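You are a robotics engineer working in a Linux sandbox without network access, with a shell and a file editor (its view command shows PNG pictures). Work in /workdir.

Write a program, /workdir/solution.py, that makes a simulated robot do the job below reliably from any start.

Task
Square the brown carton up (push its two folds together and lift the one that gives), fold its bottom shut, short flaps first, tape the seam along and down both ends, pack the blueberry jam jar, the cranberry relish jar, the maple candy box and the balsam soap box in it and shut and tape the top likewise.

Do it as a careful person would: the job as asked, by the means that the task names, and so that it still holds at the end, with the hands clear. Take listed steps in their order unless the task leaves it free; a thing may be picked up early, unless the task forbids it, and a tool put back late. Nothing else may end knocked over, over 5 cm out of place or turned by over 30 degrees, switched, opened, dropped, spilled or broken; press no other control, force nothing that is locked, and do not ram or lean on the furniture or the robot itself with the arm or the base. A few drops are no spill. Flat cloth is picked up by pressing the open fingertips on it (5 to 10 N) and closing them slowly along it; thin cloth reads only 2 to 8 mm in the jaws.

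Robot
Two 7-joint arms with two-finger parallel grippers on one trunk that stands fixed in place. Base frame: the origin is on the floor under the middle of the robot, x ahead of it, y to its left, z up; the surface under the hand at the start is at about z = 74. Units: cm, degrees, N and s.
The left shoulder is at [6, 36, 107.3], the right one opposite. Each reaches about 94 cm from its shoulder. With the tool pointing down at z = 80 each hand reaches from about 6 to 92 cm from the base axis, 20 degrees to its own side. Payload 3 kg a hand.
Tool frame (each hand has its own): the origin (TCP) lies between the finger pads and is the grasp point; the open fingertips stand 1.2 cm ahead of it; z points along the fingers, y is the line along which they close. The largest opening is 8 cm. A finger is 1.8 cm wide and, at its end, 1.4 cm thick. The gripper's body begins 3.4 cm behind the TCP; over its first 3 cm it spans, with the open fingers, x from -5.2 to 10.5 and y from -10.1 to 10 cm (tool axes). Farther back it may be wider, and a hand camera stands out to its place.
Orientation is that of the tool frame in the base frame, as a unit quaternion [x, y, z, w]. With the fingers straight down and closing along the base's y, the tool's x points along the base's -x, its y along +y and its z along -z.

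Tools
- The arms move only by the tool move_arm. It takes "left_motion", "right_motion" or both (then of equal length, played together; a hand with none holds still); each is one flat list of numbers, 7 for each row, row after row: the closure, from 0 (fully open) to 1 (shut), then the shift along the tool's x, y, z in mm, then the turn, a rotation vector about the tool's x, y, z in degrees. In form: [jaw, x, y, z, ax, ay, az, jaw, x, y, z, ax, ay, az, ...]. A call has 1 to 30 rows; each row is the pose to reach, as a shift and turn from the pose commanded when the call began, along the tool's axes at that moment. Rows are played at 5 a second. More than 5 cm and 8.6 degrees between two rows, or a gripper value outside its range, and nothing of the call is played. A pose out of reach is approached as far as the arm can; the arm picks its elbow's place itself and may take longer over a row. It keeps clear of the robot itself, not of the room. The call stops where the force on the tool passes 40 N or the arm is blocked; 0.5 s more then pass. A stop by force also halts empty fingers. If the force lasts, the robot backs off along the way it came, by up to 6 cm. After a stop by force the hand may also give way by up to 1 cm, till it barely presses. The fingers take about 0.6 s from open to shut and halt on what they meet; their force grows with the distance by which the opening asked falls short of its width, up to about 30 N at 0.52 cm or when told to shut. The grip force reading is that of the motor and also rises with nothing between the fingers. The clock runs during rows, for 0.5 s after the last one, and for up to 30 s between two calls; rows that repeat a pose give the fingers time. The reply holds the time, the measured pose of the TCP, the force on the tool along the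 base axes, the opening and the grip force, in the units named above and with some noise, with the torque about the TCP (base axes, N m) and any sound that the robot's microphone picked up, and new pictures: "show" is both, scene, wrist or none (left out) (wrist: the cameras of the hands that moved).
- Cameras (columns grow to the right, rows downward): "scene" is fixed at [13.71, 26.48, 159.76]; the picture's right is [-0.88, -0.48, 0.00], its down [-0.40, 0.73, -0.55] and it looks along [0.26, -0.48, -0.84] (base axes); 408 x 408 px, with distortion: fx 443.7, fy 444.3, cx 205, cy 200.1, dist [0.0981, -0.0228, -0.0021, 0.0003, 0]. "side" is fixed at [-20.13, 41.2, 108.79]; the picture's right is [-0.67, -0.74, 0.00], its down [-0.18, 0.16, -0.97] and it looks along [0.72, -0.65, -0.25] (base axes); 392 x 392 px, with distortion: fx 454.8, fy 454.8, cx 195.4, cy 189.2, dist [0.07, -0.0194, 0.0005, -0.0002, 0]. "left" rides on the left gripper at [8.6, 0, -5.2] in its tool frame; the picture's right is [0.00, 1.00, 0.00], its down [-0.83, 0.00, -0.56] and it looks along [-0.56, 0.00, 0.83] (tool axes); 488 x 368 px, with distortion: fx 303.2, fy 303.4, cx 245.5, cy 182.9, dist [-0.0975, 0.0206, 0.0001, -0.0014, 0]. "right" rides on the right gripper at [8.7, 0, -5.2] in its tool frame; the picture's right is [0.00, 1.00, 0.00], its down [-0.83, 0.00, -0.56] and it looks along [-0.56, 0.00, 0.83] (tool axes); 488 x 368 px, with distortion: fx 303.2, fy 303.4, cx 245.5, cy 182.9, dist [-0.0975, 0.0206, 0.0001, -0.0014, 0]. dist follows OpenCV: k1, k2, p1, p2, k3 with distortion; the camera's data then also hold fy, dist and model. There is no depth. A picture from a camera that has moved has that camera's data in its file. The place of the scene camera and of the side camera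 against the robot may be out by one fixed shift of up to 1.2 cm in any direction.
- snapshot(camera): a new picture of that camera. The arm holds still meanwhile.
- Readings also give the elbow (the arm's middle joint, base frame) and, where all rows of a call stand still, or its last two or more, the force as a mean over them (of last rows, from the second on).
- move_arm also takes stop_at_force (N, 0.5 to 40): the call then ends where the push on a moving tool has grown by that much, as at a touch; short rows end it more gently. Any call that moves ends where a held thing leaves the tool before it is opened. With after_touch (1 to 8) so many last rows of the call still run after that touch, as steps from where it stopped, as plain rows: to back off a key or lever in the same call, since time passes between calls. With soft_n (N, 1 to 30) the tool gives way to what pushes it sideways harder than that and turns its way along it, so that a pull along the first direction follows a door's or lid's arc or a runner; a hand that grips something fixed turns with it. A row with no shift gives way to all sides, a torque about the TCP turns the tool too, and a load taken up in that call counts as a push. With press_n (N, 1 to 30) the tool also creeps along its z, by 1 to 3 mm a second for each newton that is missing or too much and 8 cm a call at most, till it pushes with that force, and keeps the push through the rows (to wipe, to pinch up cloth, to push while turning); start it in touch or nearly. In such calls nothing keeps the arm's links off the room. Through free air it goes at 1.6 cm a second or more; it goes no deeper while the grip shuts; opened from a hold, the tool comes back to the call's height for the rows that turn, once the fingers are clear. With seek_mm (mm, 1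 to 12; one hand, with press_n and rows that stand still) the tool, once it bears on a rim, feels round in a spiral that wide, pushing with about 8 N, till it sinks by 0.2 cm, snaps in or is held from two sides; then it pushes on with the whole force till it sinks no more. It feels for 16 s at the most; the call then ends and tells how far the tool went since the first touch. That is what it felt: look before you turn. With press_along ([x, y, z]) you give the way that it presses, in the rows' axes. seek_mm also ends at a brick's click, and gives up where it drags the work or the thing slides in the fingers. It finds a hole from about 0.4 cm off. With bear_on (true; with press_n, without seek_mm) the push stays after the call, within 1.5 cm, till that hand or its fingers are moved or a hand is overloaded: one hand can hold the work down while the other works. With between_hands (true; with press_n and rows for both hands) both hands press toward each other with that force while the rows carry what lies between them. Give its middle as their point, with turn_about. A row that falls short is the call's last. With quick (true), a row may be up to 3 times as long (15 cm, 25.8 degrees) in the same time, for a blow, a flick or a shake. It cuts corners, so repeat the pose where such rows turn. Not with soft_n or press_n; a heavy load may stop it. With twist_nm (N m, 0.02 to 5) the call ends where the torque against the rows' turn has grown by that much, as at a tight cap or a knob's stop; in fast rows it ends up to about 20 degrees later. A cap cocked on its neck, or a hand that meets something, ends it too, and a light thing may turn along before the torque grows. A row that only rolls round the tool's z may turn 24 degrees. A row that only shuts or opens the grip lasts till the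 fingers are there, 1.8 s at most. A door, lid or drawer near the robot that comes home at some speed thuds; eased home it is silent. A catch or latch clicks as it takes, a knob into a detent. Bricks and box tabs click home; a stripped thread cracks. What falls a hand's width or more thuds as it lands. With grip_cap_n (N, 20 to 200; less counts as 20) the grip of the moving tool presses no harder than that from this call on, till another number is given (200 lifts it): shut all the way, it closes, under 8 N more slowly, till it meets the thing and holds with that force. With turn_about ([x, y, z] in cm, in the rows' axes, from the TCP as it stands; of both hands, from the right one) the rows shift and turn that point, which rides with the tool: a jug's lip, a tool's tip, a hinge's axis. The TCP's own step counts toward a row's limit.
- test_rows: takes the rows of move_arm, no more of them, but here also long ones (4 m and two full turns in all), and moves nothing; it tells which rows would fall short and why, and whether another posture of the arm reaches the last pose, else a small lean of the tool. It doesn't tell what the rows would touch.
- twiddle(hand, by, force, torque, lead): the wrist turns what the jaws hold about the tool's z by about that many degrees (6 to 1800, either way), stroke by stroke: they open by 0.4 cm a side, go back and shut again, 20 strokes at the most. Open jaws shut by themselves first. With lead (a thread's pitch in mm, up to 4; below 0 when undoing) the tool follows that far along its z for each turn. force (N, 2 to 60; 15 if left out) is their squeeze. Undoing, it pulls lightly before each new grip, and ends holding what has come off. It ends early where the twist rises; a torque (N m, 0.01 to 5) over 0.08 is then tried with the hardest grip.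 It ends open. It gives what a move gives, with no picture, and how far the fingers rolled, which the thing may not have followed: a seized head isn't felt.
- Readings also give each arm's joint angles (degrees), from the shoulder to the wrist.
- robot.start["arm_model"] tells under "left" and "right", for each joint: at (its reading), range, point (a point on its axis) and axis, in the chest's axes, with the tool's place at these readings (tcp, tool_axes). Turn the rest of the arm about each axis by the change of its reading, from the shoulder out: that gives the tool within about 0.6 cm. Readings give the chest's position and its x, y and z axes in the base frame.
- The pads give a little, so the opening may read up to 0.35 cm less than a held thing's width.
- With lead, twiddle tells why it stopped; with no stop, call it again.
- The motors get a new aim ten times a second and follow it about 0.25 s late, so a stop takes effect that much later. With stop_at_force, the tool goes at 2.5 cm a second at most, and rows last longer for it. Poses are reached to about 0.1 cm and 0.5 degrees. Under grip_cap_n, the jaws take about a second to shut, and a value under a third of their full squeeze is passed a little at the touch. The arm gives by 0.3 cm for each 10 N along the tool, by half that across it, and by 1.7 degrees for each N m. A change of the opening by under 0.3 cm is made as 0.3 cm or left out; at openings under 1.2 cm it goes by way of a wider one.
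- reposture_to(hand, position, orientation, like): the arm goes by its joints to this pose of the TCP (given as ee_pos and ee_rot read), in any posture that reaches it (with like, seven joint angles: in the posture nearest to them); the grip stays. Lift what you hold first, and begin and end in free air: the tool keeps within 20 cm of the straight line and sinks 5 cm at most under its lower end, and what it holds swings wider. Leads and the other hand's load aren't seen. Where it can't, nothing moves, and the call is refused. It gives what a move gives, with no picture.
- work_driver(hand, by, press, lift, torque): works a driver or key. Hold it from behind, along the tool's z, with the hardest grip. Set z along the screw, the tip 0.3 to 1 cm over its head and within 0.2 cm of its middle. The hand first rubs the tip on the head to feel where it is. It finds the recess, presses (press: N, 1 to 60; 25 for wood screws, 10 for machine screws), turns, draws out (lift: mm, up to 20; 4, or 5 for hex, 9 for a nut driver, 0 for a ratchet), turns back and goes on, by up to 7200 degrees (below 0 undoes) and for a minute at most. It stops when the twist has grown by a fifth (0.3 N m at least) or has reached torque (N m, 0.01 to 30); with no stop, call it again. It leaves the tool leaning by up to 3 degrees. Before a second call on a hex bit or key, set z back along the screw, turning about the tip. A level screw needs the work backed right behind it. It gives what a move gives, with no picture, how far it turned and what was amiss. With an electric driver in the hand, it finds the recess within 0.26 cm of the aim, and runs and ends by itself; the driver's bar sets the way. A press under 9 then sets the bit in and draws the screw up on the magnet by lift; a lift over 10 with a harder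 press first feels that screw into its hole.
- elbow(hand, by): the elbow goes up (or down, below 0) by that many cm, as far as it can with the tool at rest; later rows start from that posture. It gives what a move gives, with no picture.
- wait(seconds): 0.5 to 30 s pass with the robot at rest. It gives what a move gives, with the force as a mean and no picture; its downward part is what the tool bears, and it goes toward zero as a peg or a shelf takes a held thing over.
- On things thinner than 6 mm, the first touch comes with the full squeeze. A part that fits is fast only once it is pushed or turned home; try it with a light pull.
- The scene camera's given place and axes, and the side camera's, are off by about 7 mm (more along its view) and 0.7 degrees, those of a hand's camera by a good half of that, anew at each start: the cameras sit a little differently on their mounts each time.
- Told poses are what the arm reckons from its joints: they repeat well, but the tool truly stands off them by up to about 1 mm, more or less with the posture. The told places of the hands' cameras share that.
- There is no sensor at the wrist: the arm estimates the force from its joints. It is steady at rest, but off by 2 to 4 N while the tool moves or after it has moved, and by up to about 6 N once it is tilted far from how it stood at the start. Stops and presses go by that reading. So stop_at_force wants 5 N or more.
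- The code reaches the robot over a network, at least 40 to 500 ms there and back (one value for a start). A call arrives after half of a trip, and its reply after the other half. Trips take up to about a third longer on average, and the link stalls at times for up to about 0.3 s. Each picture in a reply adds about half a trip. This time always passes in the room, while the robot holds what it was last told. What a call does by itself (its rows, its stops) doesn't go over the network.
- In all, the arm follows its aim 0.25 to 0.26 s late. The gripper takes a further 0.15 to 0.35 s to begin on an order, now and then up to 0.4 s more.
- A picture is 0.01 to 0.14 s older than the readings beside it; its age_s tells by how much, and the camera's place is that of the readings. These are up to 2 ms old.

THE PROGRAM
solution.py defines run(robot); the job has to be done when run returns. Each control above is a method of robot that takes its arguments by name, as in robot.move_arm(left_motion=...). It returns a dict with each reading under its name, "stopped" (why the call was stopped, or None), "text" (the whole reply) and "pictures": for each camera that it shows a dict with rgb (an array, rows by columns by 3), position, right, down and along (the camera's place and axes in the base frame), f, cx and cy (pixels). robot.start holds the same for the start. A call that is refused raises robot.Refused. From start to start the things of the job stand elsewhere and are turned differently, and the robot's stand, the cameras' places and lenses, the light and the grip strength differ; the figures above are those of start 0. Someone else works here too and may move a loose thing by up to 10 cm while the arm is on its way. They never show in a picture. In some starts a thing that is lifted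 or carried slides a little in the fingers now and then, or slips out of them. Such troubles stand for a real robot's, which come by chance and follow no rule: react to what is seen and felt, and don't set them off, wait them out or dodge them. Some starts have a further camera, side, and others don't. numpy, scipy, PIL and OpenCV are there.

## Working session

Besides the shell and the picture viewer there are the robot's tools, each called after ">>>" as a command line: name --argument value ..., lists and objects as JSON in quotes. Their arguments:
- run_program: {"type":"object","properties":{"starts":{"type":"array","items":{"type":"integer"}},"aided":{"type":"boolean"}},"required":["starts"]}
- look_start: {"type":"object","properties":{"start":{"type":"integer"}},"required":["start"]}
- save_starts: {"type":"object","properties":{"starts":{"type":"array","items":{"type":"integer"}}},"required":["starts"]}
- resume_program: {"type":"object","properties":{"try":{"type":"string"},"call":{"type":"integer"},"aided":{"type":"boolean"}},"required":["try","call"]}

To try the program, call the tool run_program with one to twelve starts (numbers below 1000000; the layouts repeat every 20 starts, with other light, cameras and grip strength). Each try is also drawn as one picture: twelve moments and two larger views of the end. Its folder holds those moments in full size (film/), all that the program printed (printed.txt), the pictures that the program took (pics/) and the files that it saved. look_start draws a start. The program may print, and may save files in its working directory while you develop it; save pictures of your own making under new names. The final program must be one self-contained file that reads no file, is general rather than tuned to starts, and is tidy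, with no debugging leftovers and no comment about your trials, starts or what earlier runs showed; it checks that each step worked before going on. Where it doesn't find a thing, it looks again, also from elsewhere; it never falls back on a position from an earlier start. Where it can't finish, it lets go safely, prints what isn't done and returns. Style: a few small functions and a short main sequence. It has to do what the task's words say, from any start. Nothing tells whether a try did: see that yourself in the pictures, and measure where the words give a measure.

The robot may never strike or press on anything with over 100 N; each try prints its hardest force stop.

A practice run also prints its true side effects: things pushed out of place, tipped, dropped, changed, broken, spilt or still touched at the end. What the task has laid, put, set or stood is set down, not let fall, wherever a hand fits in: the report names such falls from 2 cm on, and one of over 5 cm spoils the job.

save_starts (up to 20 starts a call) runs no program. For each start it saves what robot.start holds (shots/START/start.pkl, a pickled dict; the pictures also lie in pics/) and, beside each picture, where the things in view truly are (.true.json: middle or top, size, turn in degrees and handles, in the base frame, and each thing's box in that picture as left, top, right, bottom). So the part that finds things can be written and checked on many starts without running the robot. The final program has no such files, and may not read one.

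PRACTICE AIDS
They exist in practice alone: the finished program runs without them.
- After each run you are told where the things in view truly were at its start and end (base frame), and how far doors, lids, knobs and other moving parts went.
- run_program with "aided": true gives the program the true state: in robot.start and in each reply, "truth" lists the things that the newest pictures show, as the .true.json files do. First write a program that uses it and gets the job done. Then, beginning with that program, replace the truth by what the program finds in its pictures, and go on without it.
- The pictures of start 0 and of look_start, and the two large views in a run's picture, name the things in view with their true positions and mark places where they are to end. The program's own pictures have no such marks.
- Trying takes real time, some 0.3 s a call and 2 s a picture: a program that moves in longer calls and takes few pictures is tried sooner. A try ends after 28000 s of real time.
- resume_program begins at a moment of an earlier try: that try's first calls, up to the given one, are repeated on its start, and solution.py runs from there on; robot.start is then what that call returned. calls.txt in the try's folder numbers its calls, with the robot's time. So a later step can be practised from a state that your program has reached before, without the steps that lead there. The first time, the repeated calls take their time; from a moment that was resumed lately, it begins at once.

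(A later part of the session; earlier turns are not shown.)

View /workdir/tmp/a.png

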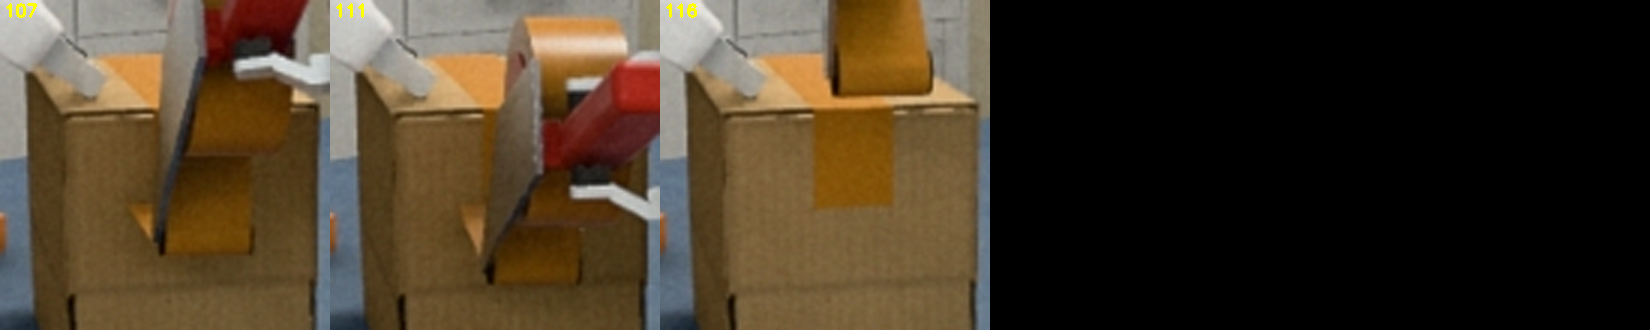

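```bash
cd /workdir && ls && cat lib0.py ebase.py eb2.py
```

```text
bk.py
crop.py
e1.py
e10.py
e11.py
e12.py
e13.py
e14.py
e15.py
e16.py
e17.py
e18.py
e2.py
e3.py
e4.py
e5.py
e6.py
e7.py
e8.py
e9.py
eb2.py
ebase.py
k1.py
k2.py
k3.py
k4.py
kin.py
last.sh
lib0.py
mk.sh
pics
pr.sh
runs
sc.py
sc2.py
sc3.py
sc4.py
shots
solution.py
start0
tmp
tools_c.py
tools_l.py
tools_m.py
zoom.py
import numpy as np, cv2, json, time
from scipy.spatial.transform import Rotation as Rot
np.set_printoptions(precision=2, suppress=True, linewidth=160)
X,Y,Z=np.eye(3)
def V(*a): return np.array(a,float)
def unit(v): v=np.asarray(v,float); return v/np.linalg.norm(v)
def rot(axis,deg): return Rot.from_rotvec(unit(axis)*np.radians(deg)).as_matrix()
def frame(z,y):
    z=unit(z); y=np.asarray(y,float); y=unit(y-z*(y@z)); return np.column_stack([np.cross(y,z),y,z])
def frame_zx(z,x):
    z=unit(z); x=np.asarray(x,float); x=unit(x-z*(x@z)); return np.column_stack([x,np.cross(z,x),z])
DOWN=frame(-Z,Y)
def down(yaw=0): return rot(Z,yaw)@DOWN
def rv(R): return np.degrees(Rot.from_matrix(R).as_rotvec())
class Rig:
    def __init__(s,robot):
        s.r=robot; s.last=robot.start; s.cmd={}; s.jaw={}; s.truth={}; s.fresh={'left':1,'right':1}
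        for h in('left','right'):
            s.sync(h); s.jaw[h]=float(np.clip(1-s.last[h+'_opening']/8,0,1)) if s.last[h+'_gripper_force']<3 else 1.0
        s.note(robot.start)
    def note(s,r):
        if 'left_ee_pos' in r: s.last=r
        for t in r.get('truth') or []: s.truth[t['name']]=t
        return r
    def pos(s,h): return np.array(s.last[h+'_ee_pos'])
    def R(s,h): return Rot.from_quat(s.last[h+'_ee_rot']).as_matrix()
    def F(s,h): return np.array(s.last[h+'_contact_force'])
    def sync(s,h): s.cmd[h]=(s.pos(h),s.R(h))
    def move(s,step=3.0,turn=8.0,show=None,**kw):
        """left/right: list of waypoints (pos,R,jaw), None keeps"""
        ways={h:kw.pop(h) for h in('left','right') if h in kw}
        n=max(len(w) for w in ways.values()); cur={h:(*s.cmd[h],s.jaw[h]) for h in ways}; rows={h:[] for h in ways}
        for i in range(n):
            nxt={}; k=1
            for h,w in ways.items():
                p=w[i] if i<len(w) else (None,None,None)
                p=tuple(p)+(None,)*(3-len(p))
                nxt[h]=tuple(c if q is None else q for c,q in zip(cur[h],p))
                k=max(k,np.linalg.norm(nxt[h][0]-cur[h][0])/step,np.linalg.norm(rv(cur[h][1].T@nxt[h][1]))/turn)
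            k=int(np.ceil(k-1e-6))
            for h in ways:
                (p0,R0,j0),(p1,R1,j1)=cur[h],nxt[h]; w=Rot.from_matrix(R0.T@R1).as_rotvec()
                for t in np.arange(1,k+1)/k: rows[h].append((p0+(p1-p0)*t,R0@Rot.from_rotvec(w*t).as_matrix(),j0+(j1-j0)*t))
            cur=nxt
        N=len(next(iter(rows.values())))
        for a in range(0,N,30):
            args=dict(kw)
            if show and a+30>=N: args['show']=show
            for h in ways:
                p0,R0=s.cmd[h]
                args[h+'_motion']=[float(v) for p,R,j in rows[h][a:a+30] for v in(j,*(R0.T@(p-p0)*10),*rv(R0.T@R))]
            r=s.note(s.r.move_arm(**args))
            for h in ways:
                p,R,j=rows[h][a:a+30][-1]; s.jaw[h]=j
                s.cmd[h]=(p,R)
                if r['stopped'] or 'press_n' in kw or 'soft_n' in kw: s.sync(h)
                elif s.fresh.pop(h,0) and np.linalg.norm(s.pos(h)-p)>0.2 and np.linalg.norm(s.F(h))<5: s.sync(h)
                elif s.extra(r): print('TEXT',s.extra(r)); s.sync(h) if (np.linalg.norm(s.pos(h)-p)>0.7 or np.linalg.norm(rv(s.R(h).T@R))>3) else None
            if r['stopped']:
                for h in('left','right'): s.sync(h)
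                print('STOP',r['stopped'],s.extra(r)); break
            if 'out of reach' in r['text']:
                for h in ways: s.sync(h)
                break
        return r
    def go(s,h,p=None,R=None,j=None,**kw): return s.move(**{h:[(p,R,j)]},**kw)
    def grip(s,h,j,n=4,**kw): 
        s.jaw[h]=j
        return s.move(**{h:[(None,None,j)]*n},**kw)
    def snap(s,c): return s.note(s.r.snapshot(camera=c))['pictures'][c]
    def repose(s,h,p,R,like=None):
        kw={} if like is None else {'like':[float(v) for v in like]}
        r=s.note(s.r.reposture_to(hand=h,position=[float(v) for v in p],orientation=[float(v) for v in Rot.from_matrix(R).as_quat()],**kw)); s.sync(h); return r
    def say(s,tag=''):
        l=s.last
        print(f"{tag} t={l['time']}",*[f"| {h[0]} {s.pos(h)} err {s.pos(h)-s.cmd[h][0]} {np.linalg.norm(rv(s.R(h).T@s.cmd[h][1])):.1f} F{s.F(h)} o{l[h+'_opening']} g{l[h+'_gripper_force']}" for h in('left','right')],*([[round(v) for v in l[h+'_joint angles']] for h in('left','right')] if s.joints else []))
    joints=True
    def look_from(s,h,eye,target,up=None):
        """put the wrist camera at eye, looking at target; up = rough tool x"""
        a=unit(np.asarray(target,float)-eye); u=-X if up is None else np.asarray(up,float)
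        u=unit(u-a*(u@a))
        z=0.83*a+0.56*u; x=0.83*u-0.56*a; R=frame_zx(z,x)
        return np.asarray(eye,float)-R@V(8.7,0,-5.2),R
    def extra(s,r): return [l for l in r['text'].split('\n') if not l.startswith(('time','left_','right_','chest','left joints','right joints','pictures','stops so far','stopped in'))]
    def tr(s,tag='',cams=('scene',)):
        s.truth={}
        for c in cams: s.snap(c)
        o=[]
        for n,t in s.truth.items():
            n=n.replace('brown carton','').strip()
            if 'now' in t: o.append(''.join(w[:2] for w in n.replace(' flap','').split())+f"={t['now']:.0f}")
        t=s.truth.get('brown carton'); i=s.truth.get('brown carton inside')
        print(tag,' '.join(sorted(o)),t and (t['centre'],t['yaw'],t['tilt']),i and (i['top'],i['yaw']))
sn=lambda d:np.sin(np.radians(d)); cs=lambda d:np.cos(np.radians(d))
H=('left','right'); SG={'left':-1,'right':1}
def hd(yaw): return V(cs(yaw),sn(yaw),0)
def square(g):
    t=g.truth['brown carton']; u=hd(t['yaw']); tt=np.cross(Z,u); C=V(*t['centre'][:2],74)
    R0=frame_zx(-Z,-u); RR=rot(tt,6)@R0
    def L(th,d,lean):
        RL=rot(tt,-lean)@R0; h=0.25+1.8*sn(lean)
        uu=(h-0.35)*cs(th)/sn(th)-0.35/sn(th) if h-0.35>0.35*cs(th) else min(0,-0.35*sn(th)+(0.35*cs(th)-h+0.35)*sn(lean)/cs(lean))
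        return (C+u*(-11+d+uu)+Z*h-RL@V(-0.9,0,1.2),RL,0.15)
    def Rr(th,d,press=0):
        z=0.35+15*sn(th)+(max(0,-0.35*cs(th)))
        return (C+u*(11+15*cs(th)-d)+Z*(z-press)-RR@V(0.9,0,1.2),RR,0.15)
    l,r=L(2,-1,3),Rr(2,-1)
    g.move(left=[(l[0]+Z*12,*l[1:])],right=[(r[0]+Z*12,*r[1:])],step=4.5)
    g.move(left=[l],right=[r],step=2)
    def arc(S,step=0.6):
        r=g.move(left=[L(th,d,le) for th,d,le,p in S],right=[Rr(th,d,p) for th,d,le,p in S],step=step); g.say(S[-1])
        assert not r['stopped']
    arc([(2,1.0,3,0)]*3,0.5)
    arc([(10,0.9,3,0),(15,0.6,3,0),(20,0.4,3,0),(20,0.4,3,0)],0.6)
    arc([(30,0.3,3,0),(40,0.2,8,0.05),(50,0.15,17,0.1),(60,0.15,24,0.1),(70,0.1,30,0.15),(80,0.1,30,0.15),(88,0.1,30,0.15)],0.8)
    p=g.cmd['left'][0]; q=g.cmd['right'][0]
    g.move(left=[(p-u*2+Z*2,),(p-u*6+Z*14,)],right=[(q,),(q,)],step=1.5); g.tr('held',cams=('side',))
    g.move(right=[Rr(th,0,0.35) for th in range(90,136,5)]+[Rr(135,0,0.35)]*4,step=0.9); g.say(); g.tr('over',cams=('side',))
    g.move(right=[Rr(th,0,0.1) for th in range(130,84,-5)],step=0.9); g.say()
    q=g.cmd['right'][0]
    g.move(right=[(q+u*2+Z*1,),(q+u*6+Z*5,)],step=1.5); g.tr('free',cams=('side',))
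def clamp_pose(h,c,u,w,gap,jaw=0.25):
    tilt={'left':44,'right':62}[h]
    n=-SG[h]*u; f=-SG[h]; R=frame_zx(n*sn(tilt)+w*cs(tilt),f*(-n*cs(tilt)+w*sn(tilt)))
    return (c-n*(11.35+gap)-R@V(-0.9*f,0,1.2),R,jaw)
def turn(g,c0,yaw0,c1,yaw1,half0,half1,off0,off1,sign=1):
    """sign 1: the near end goes up. half0/1: half heights before/after; off0/1: grip height over the middle before/after"""
    def at(c,yaw,ga,gap,z):
        u=hd(yaw); t=np.cross(Z,u); M=rot(u,-sign*ga)
        m=V(*c[:2],74+z)+M@(Z*off0-sign*t*off1); w=M@rot(u,25 if sign>0 else -65)@-Z
        return {h:clamp_pose(h,m,u,w,gap) for h in H}
    def play(W,**kw):
        r=g.move(**{h:[w[h] for w in W] for h in H},**kw); g.say(); assert not r['stopped'] and not g.extra(r)
    play([at(c0,yaw0,0,4,half0+8)],step=4)
    play([at(c0,yaw0,0,1.5,half0)],step=2)
    play([at(c0,yaw0,0,-0.4,half0)]*2,step=0.5)
    c0=np.array(c0[:2]);c1=np.array(c1[:2])
    play([at(c0+(c1-c0)*a/90,yaw0+(yaw1-yaw0)*a/90,a,-0.4,half0*cs(a)+half1*sn(a)+1.5) for a in range(0,91,10)],step=1.5,turn=5)
    g.tr('turned',cams=('side',))
    play([at(c1,yaw1,90,-0.4,half1+0.1)]*2,step=0.5); g.tr('down',cams=('side',))
    play([at(c1,yaw1,90,0.6,half1+0.1),at(c1,yaw1,90,3,half1+1)],step=0.6)
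    play([at(c1,yaw1,90,5,half1+12)],step=3); g.tr('free',cams=('side',))
def skew(a): return np.array([[0,-a[2],a[1]],[a[2],0,-a[0]],[-a[1],a[0],0]])
class Arm:
    def __init__(s,start,h):
        m=start['arm_model'][h]; s.h=h
        s.at=np.array(m['at']); s.ax=np.array([unit(a) for a in m['axis']]); s.pt=np.array(m['point'])+np.array(start['chest position'])
        s.rng=np.array(m['range']); s.tcp=np.array(m['tcp'])+np.array(start['chest position']); s.T=np.array(m['tool_axes']).T
        s.K=[skew(a) for a in s.ax]; s.K2=[k@k for k in s.K]
    def fk(s,q):
        R=np.eye(3); p=np.zeros(3); A=np.zeros((7,3)); P=np.zeros((7,3)); d=np.radians(q-s.at); sn=np.sin(d); cs=1-np.cos(d)
        for i in range(7):
            A[i]=R@s.ax[i]; P[i]=R@s.pt[i]+p
            R=R@(np.eye(3)+sn[i]*s.K[i]+cs[i]*s.K2[i]); p=P[i]-R@s.pt[i]
        return R@s.tcp+p,R@s.T,A,P
    def ik(s,p,R,q,n=60,mid=0.0):
        q=np.array(q,float); c=s.rng.mean(1); w=(s.rng[:,1]-s.rng[:,0])/2
        for it in range(n):
            p0,R0,A,P=s.fk(q); M=R@R0.T
            e=np.r_[p-p0,20*Rot.from_matrix(M).as_rotvec()]
            ok=np.linalg.norm(e)<0.05
            if ok and (not mid or it>n//2): break
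            J=np.vstack([np.cross(A,p0-P).T,20*A.T]); Ji=J.T@np.linalg.inv(J@J.T+0.5*np.eye(6))
            dq=Ji@e
            if mid and it<=n//2:
                x=(q-c)/w; g=-mid*x**7*3; dq+=g-np.linalg.pinv(J)@(J@g)
            m=np.abs(dq).max(); dq*=min(1,0.3/max(m,1e-9))
            q=np.clip(q+np.degrees(dq),s.rng[:,0],s.rng[:,1])
        return q,np.linalg.norm(e)
    def margin(s,q): return np.minimum(q-s.rng[:,0],s.rng[:,1]-q).min()
    def sols(s,p,R,n=30,seed=0):
        rg=np.random.default_rng(seed); out=[]
        for i in range(n):
            q0=s.rng[:,0]+(0.1+0.8*rg.random(7))*(s.rng[:,1]-s.rng[:,0]); q0[0]*=0.5;q0[2]*=0.6
            q,e=s.ik(p,R,q0,60,0.3)
            if e<0.1 and not any(np.abs(q-o).max()<25 for o in out): out.append(q)
        return sorted(out,key=lambda q:-s.margin(q))
    def track(s,path,q,mid=0.0):
        Q=[]
        for p,R in path:
            q,e=s.ik(p,R,q,12,mid)
            if e>0.3: return Q,False
            Q.append(q)
        return Q,True
def posture(g,h,path,n=16):
    a=Arm(g.r.start,h); best=None
    for q in a.sols(*path[0][:2],n=n):
        Q,ok=a.track([p[:2] for p in path],q,0.1)
        if not ok: continue
        el=np.array([a.fk(x)[3][3] for x in Q]); m=min(a.margin(x) for x in Q)
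        s=min(m,25)-0.03*np.abs(q-g.last[h+'_joint angles']).sum()-max(0,110-el[:,2].min())
        print('  cand',q.round(),Q[-1].round(),round(m),el[0].round(),round(s))
        if best is None or s>best[0]: best=(s,Q[0])
    return best[1]
class Box:
    def __init__(s,c,yaw,zt): s.c=V(c[0],c[1],0); s.yaw=yaw; s.u=hd(yaw); s.t=np.cross(Z,s.u); s.zt=zt
    def at(s,a,b,z): return s.c+s.u*a+s.t*b+Z*(s.zt+z)
def chk(g,r,tag=''):
    g.say(tag); assert not r['stopped'] and 'out of reach' not in r['text']
SIDE={'left':0,'right':22}
def short_pose(b,h,al,gap=0,lean=12):
    n=-SG[h]*b.u; r=5 if al<75 else 3.6
    side=SIDE[h]; R=rot(b.u,-side)@frame(-Z*cs(lean)+n*sn(lean),-b.u); s=np.sign(R[:,1]@n)
    p=b.at(SG[h]*11,-2,-0.35)+r*(Z*cs(al)+n*sn(al))+(0.35+gap)*(Z*sn(al)-n*cs(al))
    return (p-R@V(-0.9*(side>0),s*(5.4 if al<90-lean else 4),1.2),R,0)
def fold_short(g,b):
    P=lambda h,a,gap=0:short_pose(b,h,a,gap)
    g.move(**{h:[(P(h,0,1.5)[0]+Z*6,*P(h,0)[1:]),P(h,0,1.5)] for h in H})
    chk(g,g.move(**{h:[P(h,a) for a in(0,15,30,45,60,77,79,90,105,120,135,150,160,168,168)] for h in H},step=1),'short')
    g.move(**{h:[P(h,a) for a in(150,130,110,90,79)]+[(P(h,79)[0]+Z*12+SG[h]*b.u*4,)] for h in H},step=1.5)
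def long_pose(b,h,al,gap=0):
    n=-SG[h]*b.t; lean={'left':30,'right':40}[h]; r=5.5 if al<60 else 4.5
    R=frame(-Z*cs(lean)+n*sn(lean),-b.u); s=np.sign(R[:,0]@n)
    p=b.at({'left':3,'right':-4}[h],SG[h]*7.5,0)+r*(Z*cs(al)+n*sn(al))+(0.35+gap)*(Z*sn(al)-n*cs(al))
    return (p-R@V(s*(0.9 if al<90-lean else -0.9),0,1.2),R,0)
def fold_long(g,b):
    P=lambda h,a,gap=0:long_pose(b,h,a,gap)
    g.move(**{h:[(b.at(SG[h]*13,SG[h]*12,15),P(h,0)[1],0),(P(h,0,1.5)[0]+Z*7,),P(h,0,1.5)] for h in H})
    chk(g,g.move(**{h:[P(h,a) for a in(0,12,24,35,48,61,75,85,96,96)] for h in H},step=0.8),'long')
    p=P('left',96)[0]
    chk(g,g.move(left=[(p+Z*3,),hold_pose(b,2.5,-25,50,6,-1),hold_pose(b,-0.8,-25,50,6,-0.3)],step=1,turn=6),'hold')
    p=P('right',96)[0]
    chk(g,g.move(right=[(p+Z*3+b.t,),(p+Z*8+b.t*8,)],step=2))
def hold_pose(b,z,yaw=45,lean=35,s=4.5,v=0):
    f=rot(Z,yaw)@b.t; R=frame(-Z*cs(lean)+f*sn(lean),np.cross(Z,f))
    return (b.at(s,v,0.35+z)-R@V(0.9,0,1.2),R,0)
def gun_pose(b,s,z,ph,v=0):
    xg=-(cs(ph)*b.u+sn(ph)*Z); yg=cs(ph)*Z-sn(ph)*b.u; zg=np.cross(xg,yg)
    return (b.at(s,v,0.35+z)-18.65*xg+3.35*yg-0.3*zg,frame(-zg*cs(16)+xg*sn(16),yg),1)
```

```bash
cd /workdir && cat e8.py e16.py e17.py e18.py; cat mk.sh pr.sh last.sh zoom.py
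```

```text
def run(robot):
    g=Rig(robot); g.tr('',('side',)); t=g.truth['brown carton']; u=hd(t['yaw']); tt=np.cross(Z,u); C=V(*t['centre'][:2],74); th=g.truth['brown carton left wall']['now']
    up=cs(th)*u+sn(th)*Z
    grip=C-11*u+0.35*Z+up*12.0-np.cross(tt,up)*0.17*0-u*0.17-tt*11.8
    R=frame_zx(sn(58)*tt-cs(58)*up,-tt*cs(58)-up*sn(58))
    mid=C+Z*7.85
    def at(ga,lift=0.4,j=1):
        M=rot(u,-ga); return (V(44,-20,74)*ga/90+C*(1-ga/90)+Z*(7.85*cs(ga)+13.2*sn(ga)+lift)+M@(grip-mid),M@R,j)
    pre=(grip-R[:,2]*6,R,0.65)
    g.move(left=[(g.pos('left')+Z*10,None,0.65)],right=[(V(40,-45,105),DOWN)],step=4)
    q=posture(g,'left',[pre,(grip,R)]+[at(a) for a in range(0,91,10)])
    g.repose('left',pre[0]+Z*6,R,q); g.say(); g.move(left=[pre]); g.say(); g.tr('pre',('side','left'))
    g.move(left=[(grip,R,0.65)],step=1); g.say(); g.tr('in',('side','left'))
    g.grip('left',1,5); g.say()
    for a in(30,60,90):
        g.move(left=[at(b) for b in range(a-30,a+1,10)],step=1.5,turn=5); g.say(a); g.tr(a,('side',))
    g.move(left=[at(90,0)]); g.grip('left',0.7,5); g.tr('open',('side',))
    p,R=g.cmd['left']; g.move(left=[(p-R[:,2]*6,)]); g.tr('free',('side',))
    json.dump(g.truth,open('truth.json','w'))
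def gp(b,s,z,ph,fs=0,fz=0):
    """roller centre at (s,z) while the carton pushes it with (fs,fz)"""
    l=V(18.65*cs(ph)-3.35*sn(ph),18.65*sn(ph)+3.35*cs(ph)); m=V(-l[1],l[0]); F=V(fs,fz)
    e=0.04*F+0.00055*m*(m@F)
    return gun_pose(b,s-e[0],z-e[1],ph)
def ok(g,r,tag=''):
    g.say(tag); assert not r['stopped'] and 'out of reach' not in r['text']
def prep(g):
    g.tr('',('side','scene')); T=g.truth
    fl={h:T[f'brown carton {h} bottom flap'] for h in H}
    ax=V(*fl['left']['axis']); n=np.cross(ax,Z)
    P={h:V(*fl[h]['pivot'][:2],98.3) for h in H}
    R=frame(-Z,-n)
    g.move(left=[(g.pos('left')+Z*6,None,0.6)]); g.repose('left',P['left']+Z*8,R,[17,12,5,104,-1,64,22])
    g.move(left=[(P['left']+Z*6,R,0.6),(P['left'],R,0.6)],right=[(P['right']+Z*6,R,0.6),(P['right'],R,0.6)],step=2)
    g.move(left=[(None,None,1)]*5,right=[(None,None,1)]*5)
    def at(c,yaw,th,z):
        u=hd(yaw); w=rot(Z,th)@u; return {h:(V(*c,z)+u*SG[h]*11+np.cross(Z,w)*-SG[h]*0.17,frame(-Z,np.cross(Z,w)),1) for h in H}
    c=(44,-26)
    W=[at((44,-21),-90,90,98.8),at((44,-23),-100,95,98.8),at((44,-25),-106,100,98.8),at(c,-112,103,98.8),at(c,-112,90,98.8),at(c,-112,90,98.3)]
    ok(g,g.move(**{h:[w[h] for w in W] for h in H},step=1.5,turn=5))
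    g.move(left=[(None,None,0.6)]*4,right=[(None,None,0.6)]*4)
    g.move(**{h:[(g.cmd[h][0]+Z*4,)] for h in H})
    b=Box(c,-112,92.65)
    fold_short(g,b); fold_long(g,b); g.tr('long',('side',))
    gc=V(53.19,-55.7,76.7); gx=hd(23.3); gy=np.cross(Z,gx); grip=gc-4.5*gx-1.8*gy; R=frame(-Z*cs(15)+gx*sn(15),gy)
    ok(g,g.move(right=[(b.at(20,18,12),),(grip+Z*22,R,0.4)]))
    ok(g,g.move(right=[(grip-R[:,2]*5,),(grip,)],step=2)); g.grip('right',1,6); g.say()
    ok(g,g.move(right=[(grip+Z*2,),(grip+Z*15,)],step=1.5)); g.tr('lift',('side',))
    ok(g,g.move(right=[(grip+Z*26,),gun_pose(b,24,3,70,8)],step=2.5,turn=6))
    ok(g,g.move(right=[gun_pose(b,8,4,90,7),gun_pose(b,-6,4,90,7),gun_pose(b,-16,3,100)],step=2.5,turn=6)); g.tr('up',('side','scene'))
def run(robot):
    g=Rig(robot); prep(g); taping(g)
def taping(g):
    g.joints=False; g.tr('',('side',)); t=g.truth['brown carton']; print(t,g.truth.get('brown carton inside'))
    b=Box(g.truth['brown carton inside']['top'][:2],g.truth["brown carton inside"]["yaw"],92.65)
    g.jaw['left']=0; B=np.array([b.u,b.t,Z])
    def go(W,tag,cams=('side',),**kw):
        r=g.move(right=[gp(b,*w) for w in W],**kw); F=g.F('right'); e=g.pos('right')-g.cmd['right'][0]; T=np.array(r['right_wrist_torque'])
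        print(tag,W[-1],'F',B@F,'T',(B@T)[1].round(2),'o',r['right_opening'],'FL',B@g.F('left'),np.round(r['right_elbow']))
        if cams: g.tr('   ',cams); t=g.truth.get('red tape gun'); t and print('    gun',B@(V(*t['centre'])-g.pos('right')),[n for n in g.truth if 'tape' in n])
        assert not r['stopped'] and 'out of reach' not in r['text']
    go([(-16,3,100),(-15,-5.5,115),(-13.2,-5.5,115)],'pre',(),step=1.5)
    for f in(2,4,6): go([(-12.55,-5.5,115,-f)]*2,'wall',(),step=0.4)
    go([(-12.55,-4.5,115,-4,-2)],'up',('scene',),step=0.4)
    go([(-12.55,-3,105,-3,-2),(-12.55,-2,90,-3,-2)],'up',(),step=1,turn=4)
    go([(-12.55,-0.3,90,-3,-2)],'up',('scene',),step=0.5)
    go([(-12.2,0.6,90,-3,0),(-11.6,1.15,95,-3,3),(-11,1.25,100,-3,6)],'edge',(),step=0.5,turn=4)
    go([(-8,1.2,100,-2,8)],'top',(),step=0.6)
    go([(-7,1.2,100,-2,8)],'top',('scene','side'),step=0.6)
    ok(g,g.move(left=[hold_pose(b,2.0,-25,50,6,-0.3)],step=1)); g.tr('lifted',('side',))
    ok(g,g.move(left=[hold_pose(b,2.0,0,50,2,-5.5),hold_pose(b,-0.7,0,50,2,-5.5)],step=1.5)); g.tr('side',('scene',))
    go([(4,1.2,90,-2,8)],'top',(),step=0.8)
    go([(11,1.2,70,-2,8)],'top',step=0.8,turn=4)
    go([(11.6,1.1,60,0,8),(12.2,0.6,45,4,6),(12.55,-0.3,35,6,3)],'edge',step=1,turn=4)
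    go([(12.55,-3,30,6,2),(12.55,-5.5,30,6,2)],'down',step=0.6)
    for ph in(45,52,58,66): go([(12.55,-5.5,ph,4,2)],'cut',step=1,turn=3)
    go([(14,-5.5,66),(16,-3,66),(18,6,66)],'away',('side','scene'),step=0.7)
def gp(b,s,z,ph,fs=0,fz=0):
    """roller centre at (s,z) while the carton pushes it with (fs,fz)"""
    l=V(18.65*cs(ph)-3.35*sn(ph),18.65*sn(ph)+3.35*cs(ph)); m=V(-l[1],l[0]); F=V(fs,fz)
    e=0.04*F+0.00055*m*(m@F)
    return gun_pose(b,s-e[0]+0.25*cs(ph),z-e[1]+0.25*sn(ph),ph)
def ok(g,r,tag=''):
    assert not r['stopped'] and 'out of reach' not in r['text']
def run(robot):
    g=Rig(robot); g.joints=False; b=Box((43.4,-26.1),-112,92.65)
    g.jaw['left']=0; B=np.array([b.u,b.t,Z]); g.cmd['left']=hold_pose(b,-0.8,-25,50,6,-0.3)[:2]
    def go(W,tag,cams=('side',),**kw):
        r=g.move(right=[gp(b,*w) for w in W],**kw); F=g.F('right'); T=np.array(r['right_wrist_torque'])
        print(tag,W[-1],'F',B@F,'T',(B@T)[1].round(2),'o',r['right_opening'],'FL',B@g.F('left'))
        if cams: g.tr('   ',cams)
        ok(g,r)
    go([(-16,3,100),(-15,-5.5,115),(-13.2,-5.5,115)],'pre',(),step=1.5)
    go([(-12.55,-5.5,115,-4)]*3,'wall',(),step=0.4)
    go([(-12.55,-4.5,112,-3.5,-1),(-12.55,-2.5,100,-3,-1),(-12.55,-0.8,90,-3,-1)],'up',(),step=0.6,turn=4)
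    go([(-11.85,0,80),(-11.6,0.6,74),(-11.1,1.1,70),(-10.8,1.5,70),(-10.6,1.5,70),(-10.5,1.2,70,0,5),(-10.4,1.2,70,0,5)],'over',(),step=0.4,turn=4)
    go([(-9.3,1.2,76,-1,5)],'top',(),step=0.6)
    ok(g,g.move(left=[hold_pose(b,2.0,-25,50,6,-0.3),hold_pose(b,2.0,0,50,2,-5.8),hold_pose(b,-1.0,0,50,2,-5.8)],step=1.5))
    go([(0,1.2,72,-1,5)],'top',(),step=0.8,turn=4)
    go([(10.5,1.2,68,-1,5)],'top',step=0.8,turn=4)
    go([(11.4,1.0,68),(12.3,0.9,68),(12.9,0.4,68),(12.9,-0.3,66),(11.5,-0.8,62)],'edge',step=0.7,turn=4)
    go([(11.45,-0.8,50),(11.4,-0.8,32)],'turn',step=1,turn=4)
    go([(11.4,-3,30)],'down',step=0.6)
    go([(11.4,-5.5,30)],'down',step=0.6)
    for s in(15,17,19,21): go([(s,-5.5,35)],'away',('side',) if s in(19,) else (),step=0.7)
    go([(20,4,66)],'away',('side','scene'),step=1.5)
    ok(g,g.move(left=[hold_pose(b,4,0,50,2,-5.8),hold_pose(b,12,0,30,-12,-6)],step=2))
    gc=V(53.19,-55.7,76.7); gx=hd(23.3); gy=np.cross(Z,gx); grip=gc-4.5*gx-1.8*gy; R=frame(-Z*cs(16)+gx*sn(16),gy)
    ok(g,g.move(right=[gun_pose(b,24,3,70,8),(grip+Z*26,R),(grip+Z*3,)],step=2.5,turn=6)); g.tr('',('side',)); print(g.truth.get('red tape gun'))
    g.move(right=[(grip,)],step=0.5); g.say(); g.grip('right',0.4,5); g.move(right=[(grip-R[:,2]*6,),(grip+Z*25,)]); g.tr('',('side',)); print(g.truth.get('red tape gun'))
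def gp(b,s,z,ph,fs=0,fz=0):
    """roller centre at (s,z) while the carton pushes it with (fs,fz)"""
    l=V(18.65*cs(ph)-3.35*sn(ph),18.65*sn(ph)+3.35*cs(ph)); m=V(-l[1],l[0]); F=V(fs,fz)
    e=0.04*F+0.00055*m*(m@F)
    return gun_pose(b,s-e[0]+0.25*cs(ph),z-e[1]+0.25*sn(ph),ph)
def ok(g,r,tag=''):
    assert not r['stopped'] and 'out of reach' not in r['text']
def run(robot):
    g=Rig(robot); g.joints=False; b=Box((43.4,-26.1),-112,92.65)
    g.jaw['left']=0; B=np.array([b.u,b.t,Z]); g.cmd['left']=hold_pose(b,-1.0,0,50,2,-5.8)[:2]; g.cmd['right']=gp(b,11.4,-0.8,32)[:2]; g.fresh={}
    def go(W,tag,cams=('side',),**kw):
        r=g.move(right=[gp(b,*w) for w in W],**kw); F=g.F('right'); T=np.array(r['right_wrist_torque'])
        print(tag,W[-1],'F',B@F,'T',(B@T)[1].round(2),'o',r['right_opening'],'FL',B@g.F('left'))
        if cams: g.tr('   ',cams)
        ok(g,r)
    go([(10.6,-0.6,28)],'press',(),step=0.4)
    go([(10.0,-0.4,25)],'press',(),step=0.4)
    go([(10.0,-2,25)],'down',(),step=0.6)
    go([(10.0,-3.5,25)],'down',(),step=0.6)
    go([(14.5,-3.5,25)],'look',step=0.6)
    go([(12.6,-3.5,12),(11.2,-3.5,12)],'press12',(),step=0.6)
    go([(11.2,-5,12)],'down',(),step=0.6)
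    go([(14.5,-5,12)],'look',step=0.6)
    go([(12.6,-5,0),(11.6,-5,0)],'press0',(),step=0.6)
    go([(11.6,-6.5,0)],'down',(),step=0.6)
    go([(15,-6,10),(20,-5,35),(20,4,66)],'away',step=1.5)
#!/bin/bash
cat "$@" > /workdir/solution.py
#!/bin/bash
d=$(ls -d /workdir/runs/* | tail -1)
sed 's/bato=[-0-9]* //;s/rito=[-0-9]* //;s/leto=[-0-9]* //;s/riwa=[0-9]* //;s/bawa=[0-9]* //;s/) (\[.*//' $d/printed.txt | cut -c1-${2:-170} | head -${1:-40}
#!/bin/bash
# last.sh [camera] [cols] [scale]: montage of the newest run's pictures
d=$(ls -d /workdir/runs/* | tail -1); echo $d
python3 /workdir/tools_m.py /workdir/tmp/a.png ${2:-4} ${3:-1} $(ls $d/pics/*${1:-side}.png | grep -v /000_ | tail -${4:-16})
# zoom.py cam n x y z half cols scale : crops of newest run round a 3D point
from tools_c import *
import glob,sys
cam=sys.argv[1]; n=int(sys.argv[2]); P=np.array(list(map(float,sys.argv[3:6]))); h=int(sys.argv[6])
d=sorted(glob.glob('/workdir/runs/*'))[-1]
ims=[];lab=[]
for f in sorted(glob.glob(d+f'/pics/*_{cam}.png'))[-n:]:
    c=load(f); p=project(c,P).astype(int); ims.append(cv2.imread(f)[max(p[1]-h,0):p[1]+h,max(p[0]-h,0):p[0]+h]); lab.append(f.split('/')[-1][:3])
mont(ims,'/workdir/tmp/a.png',int(sys.argv[7]),float(sys.argv[8]),lab)
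```

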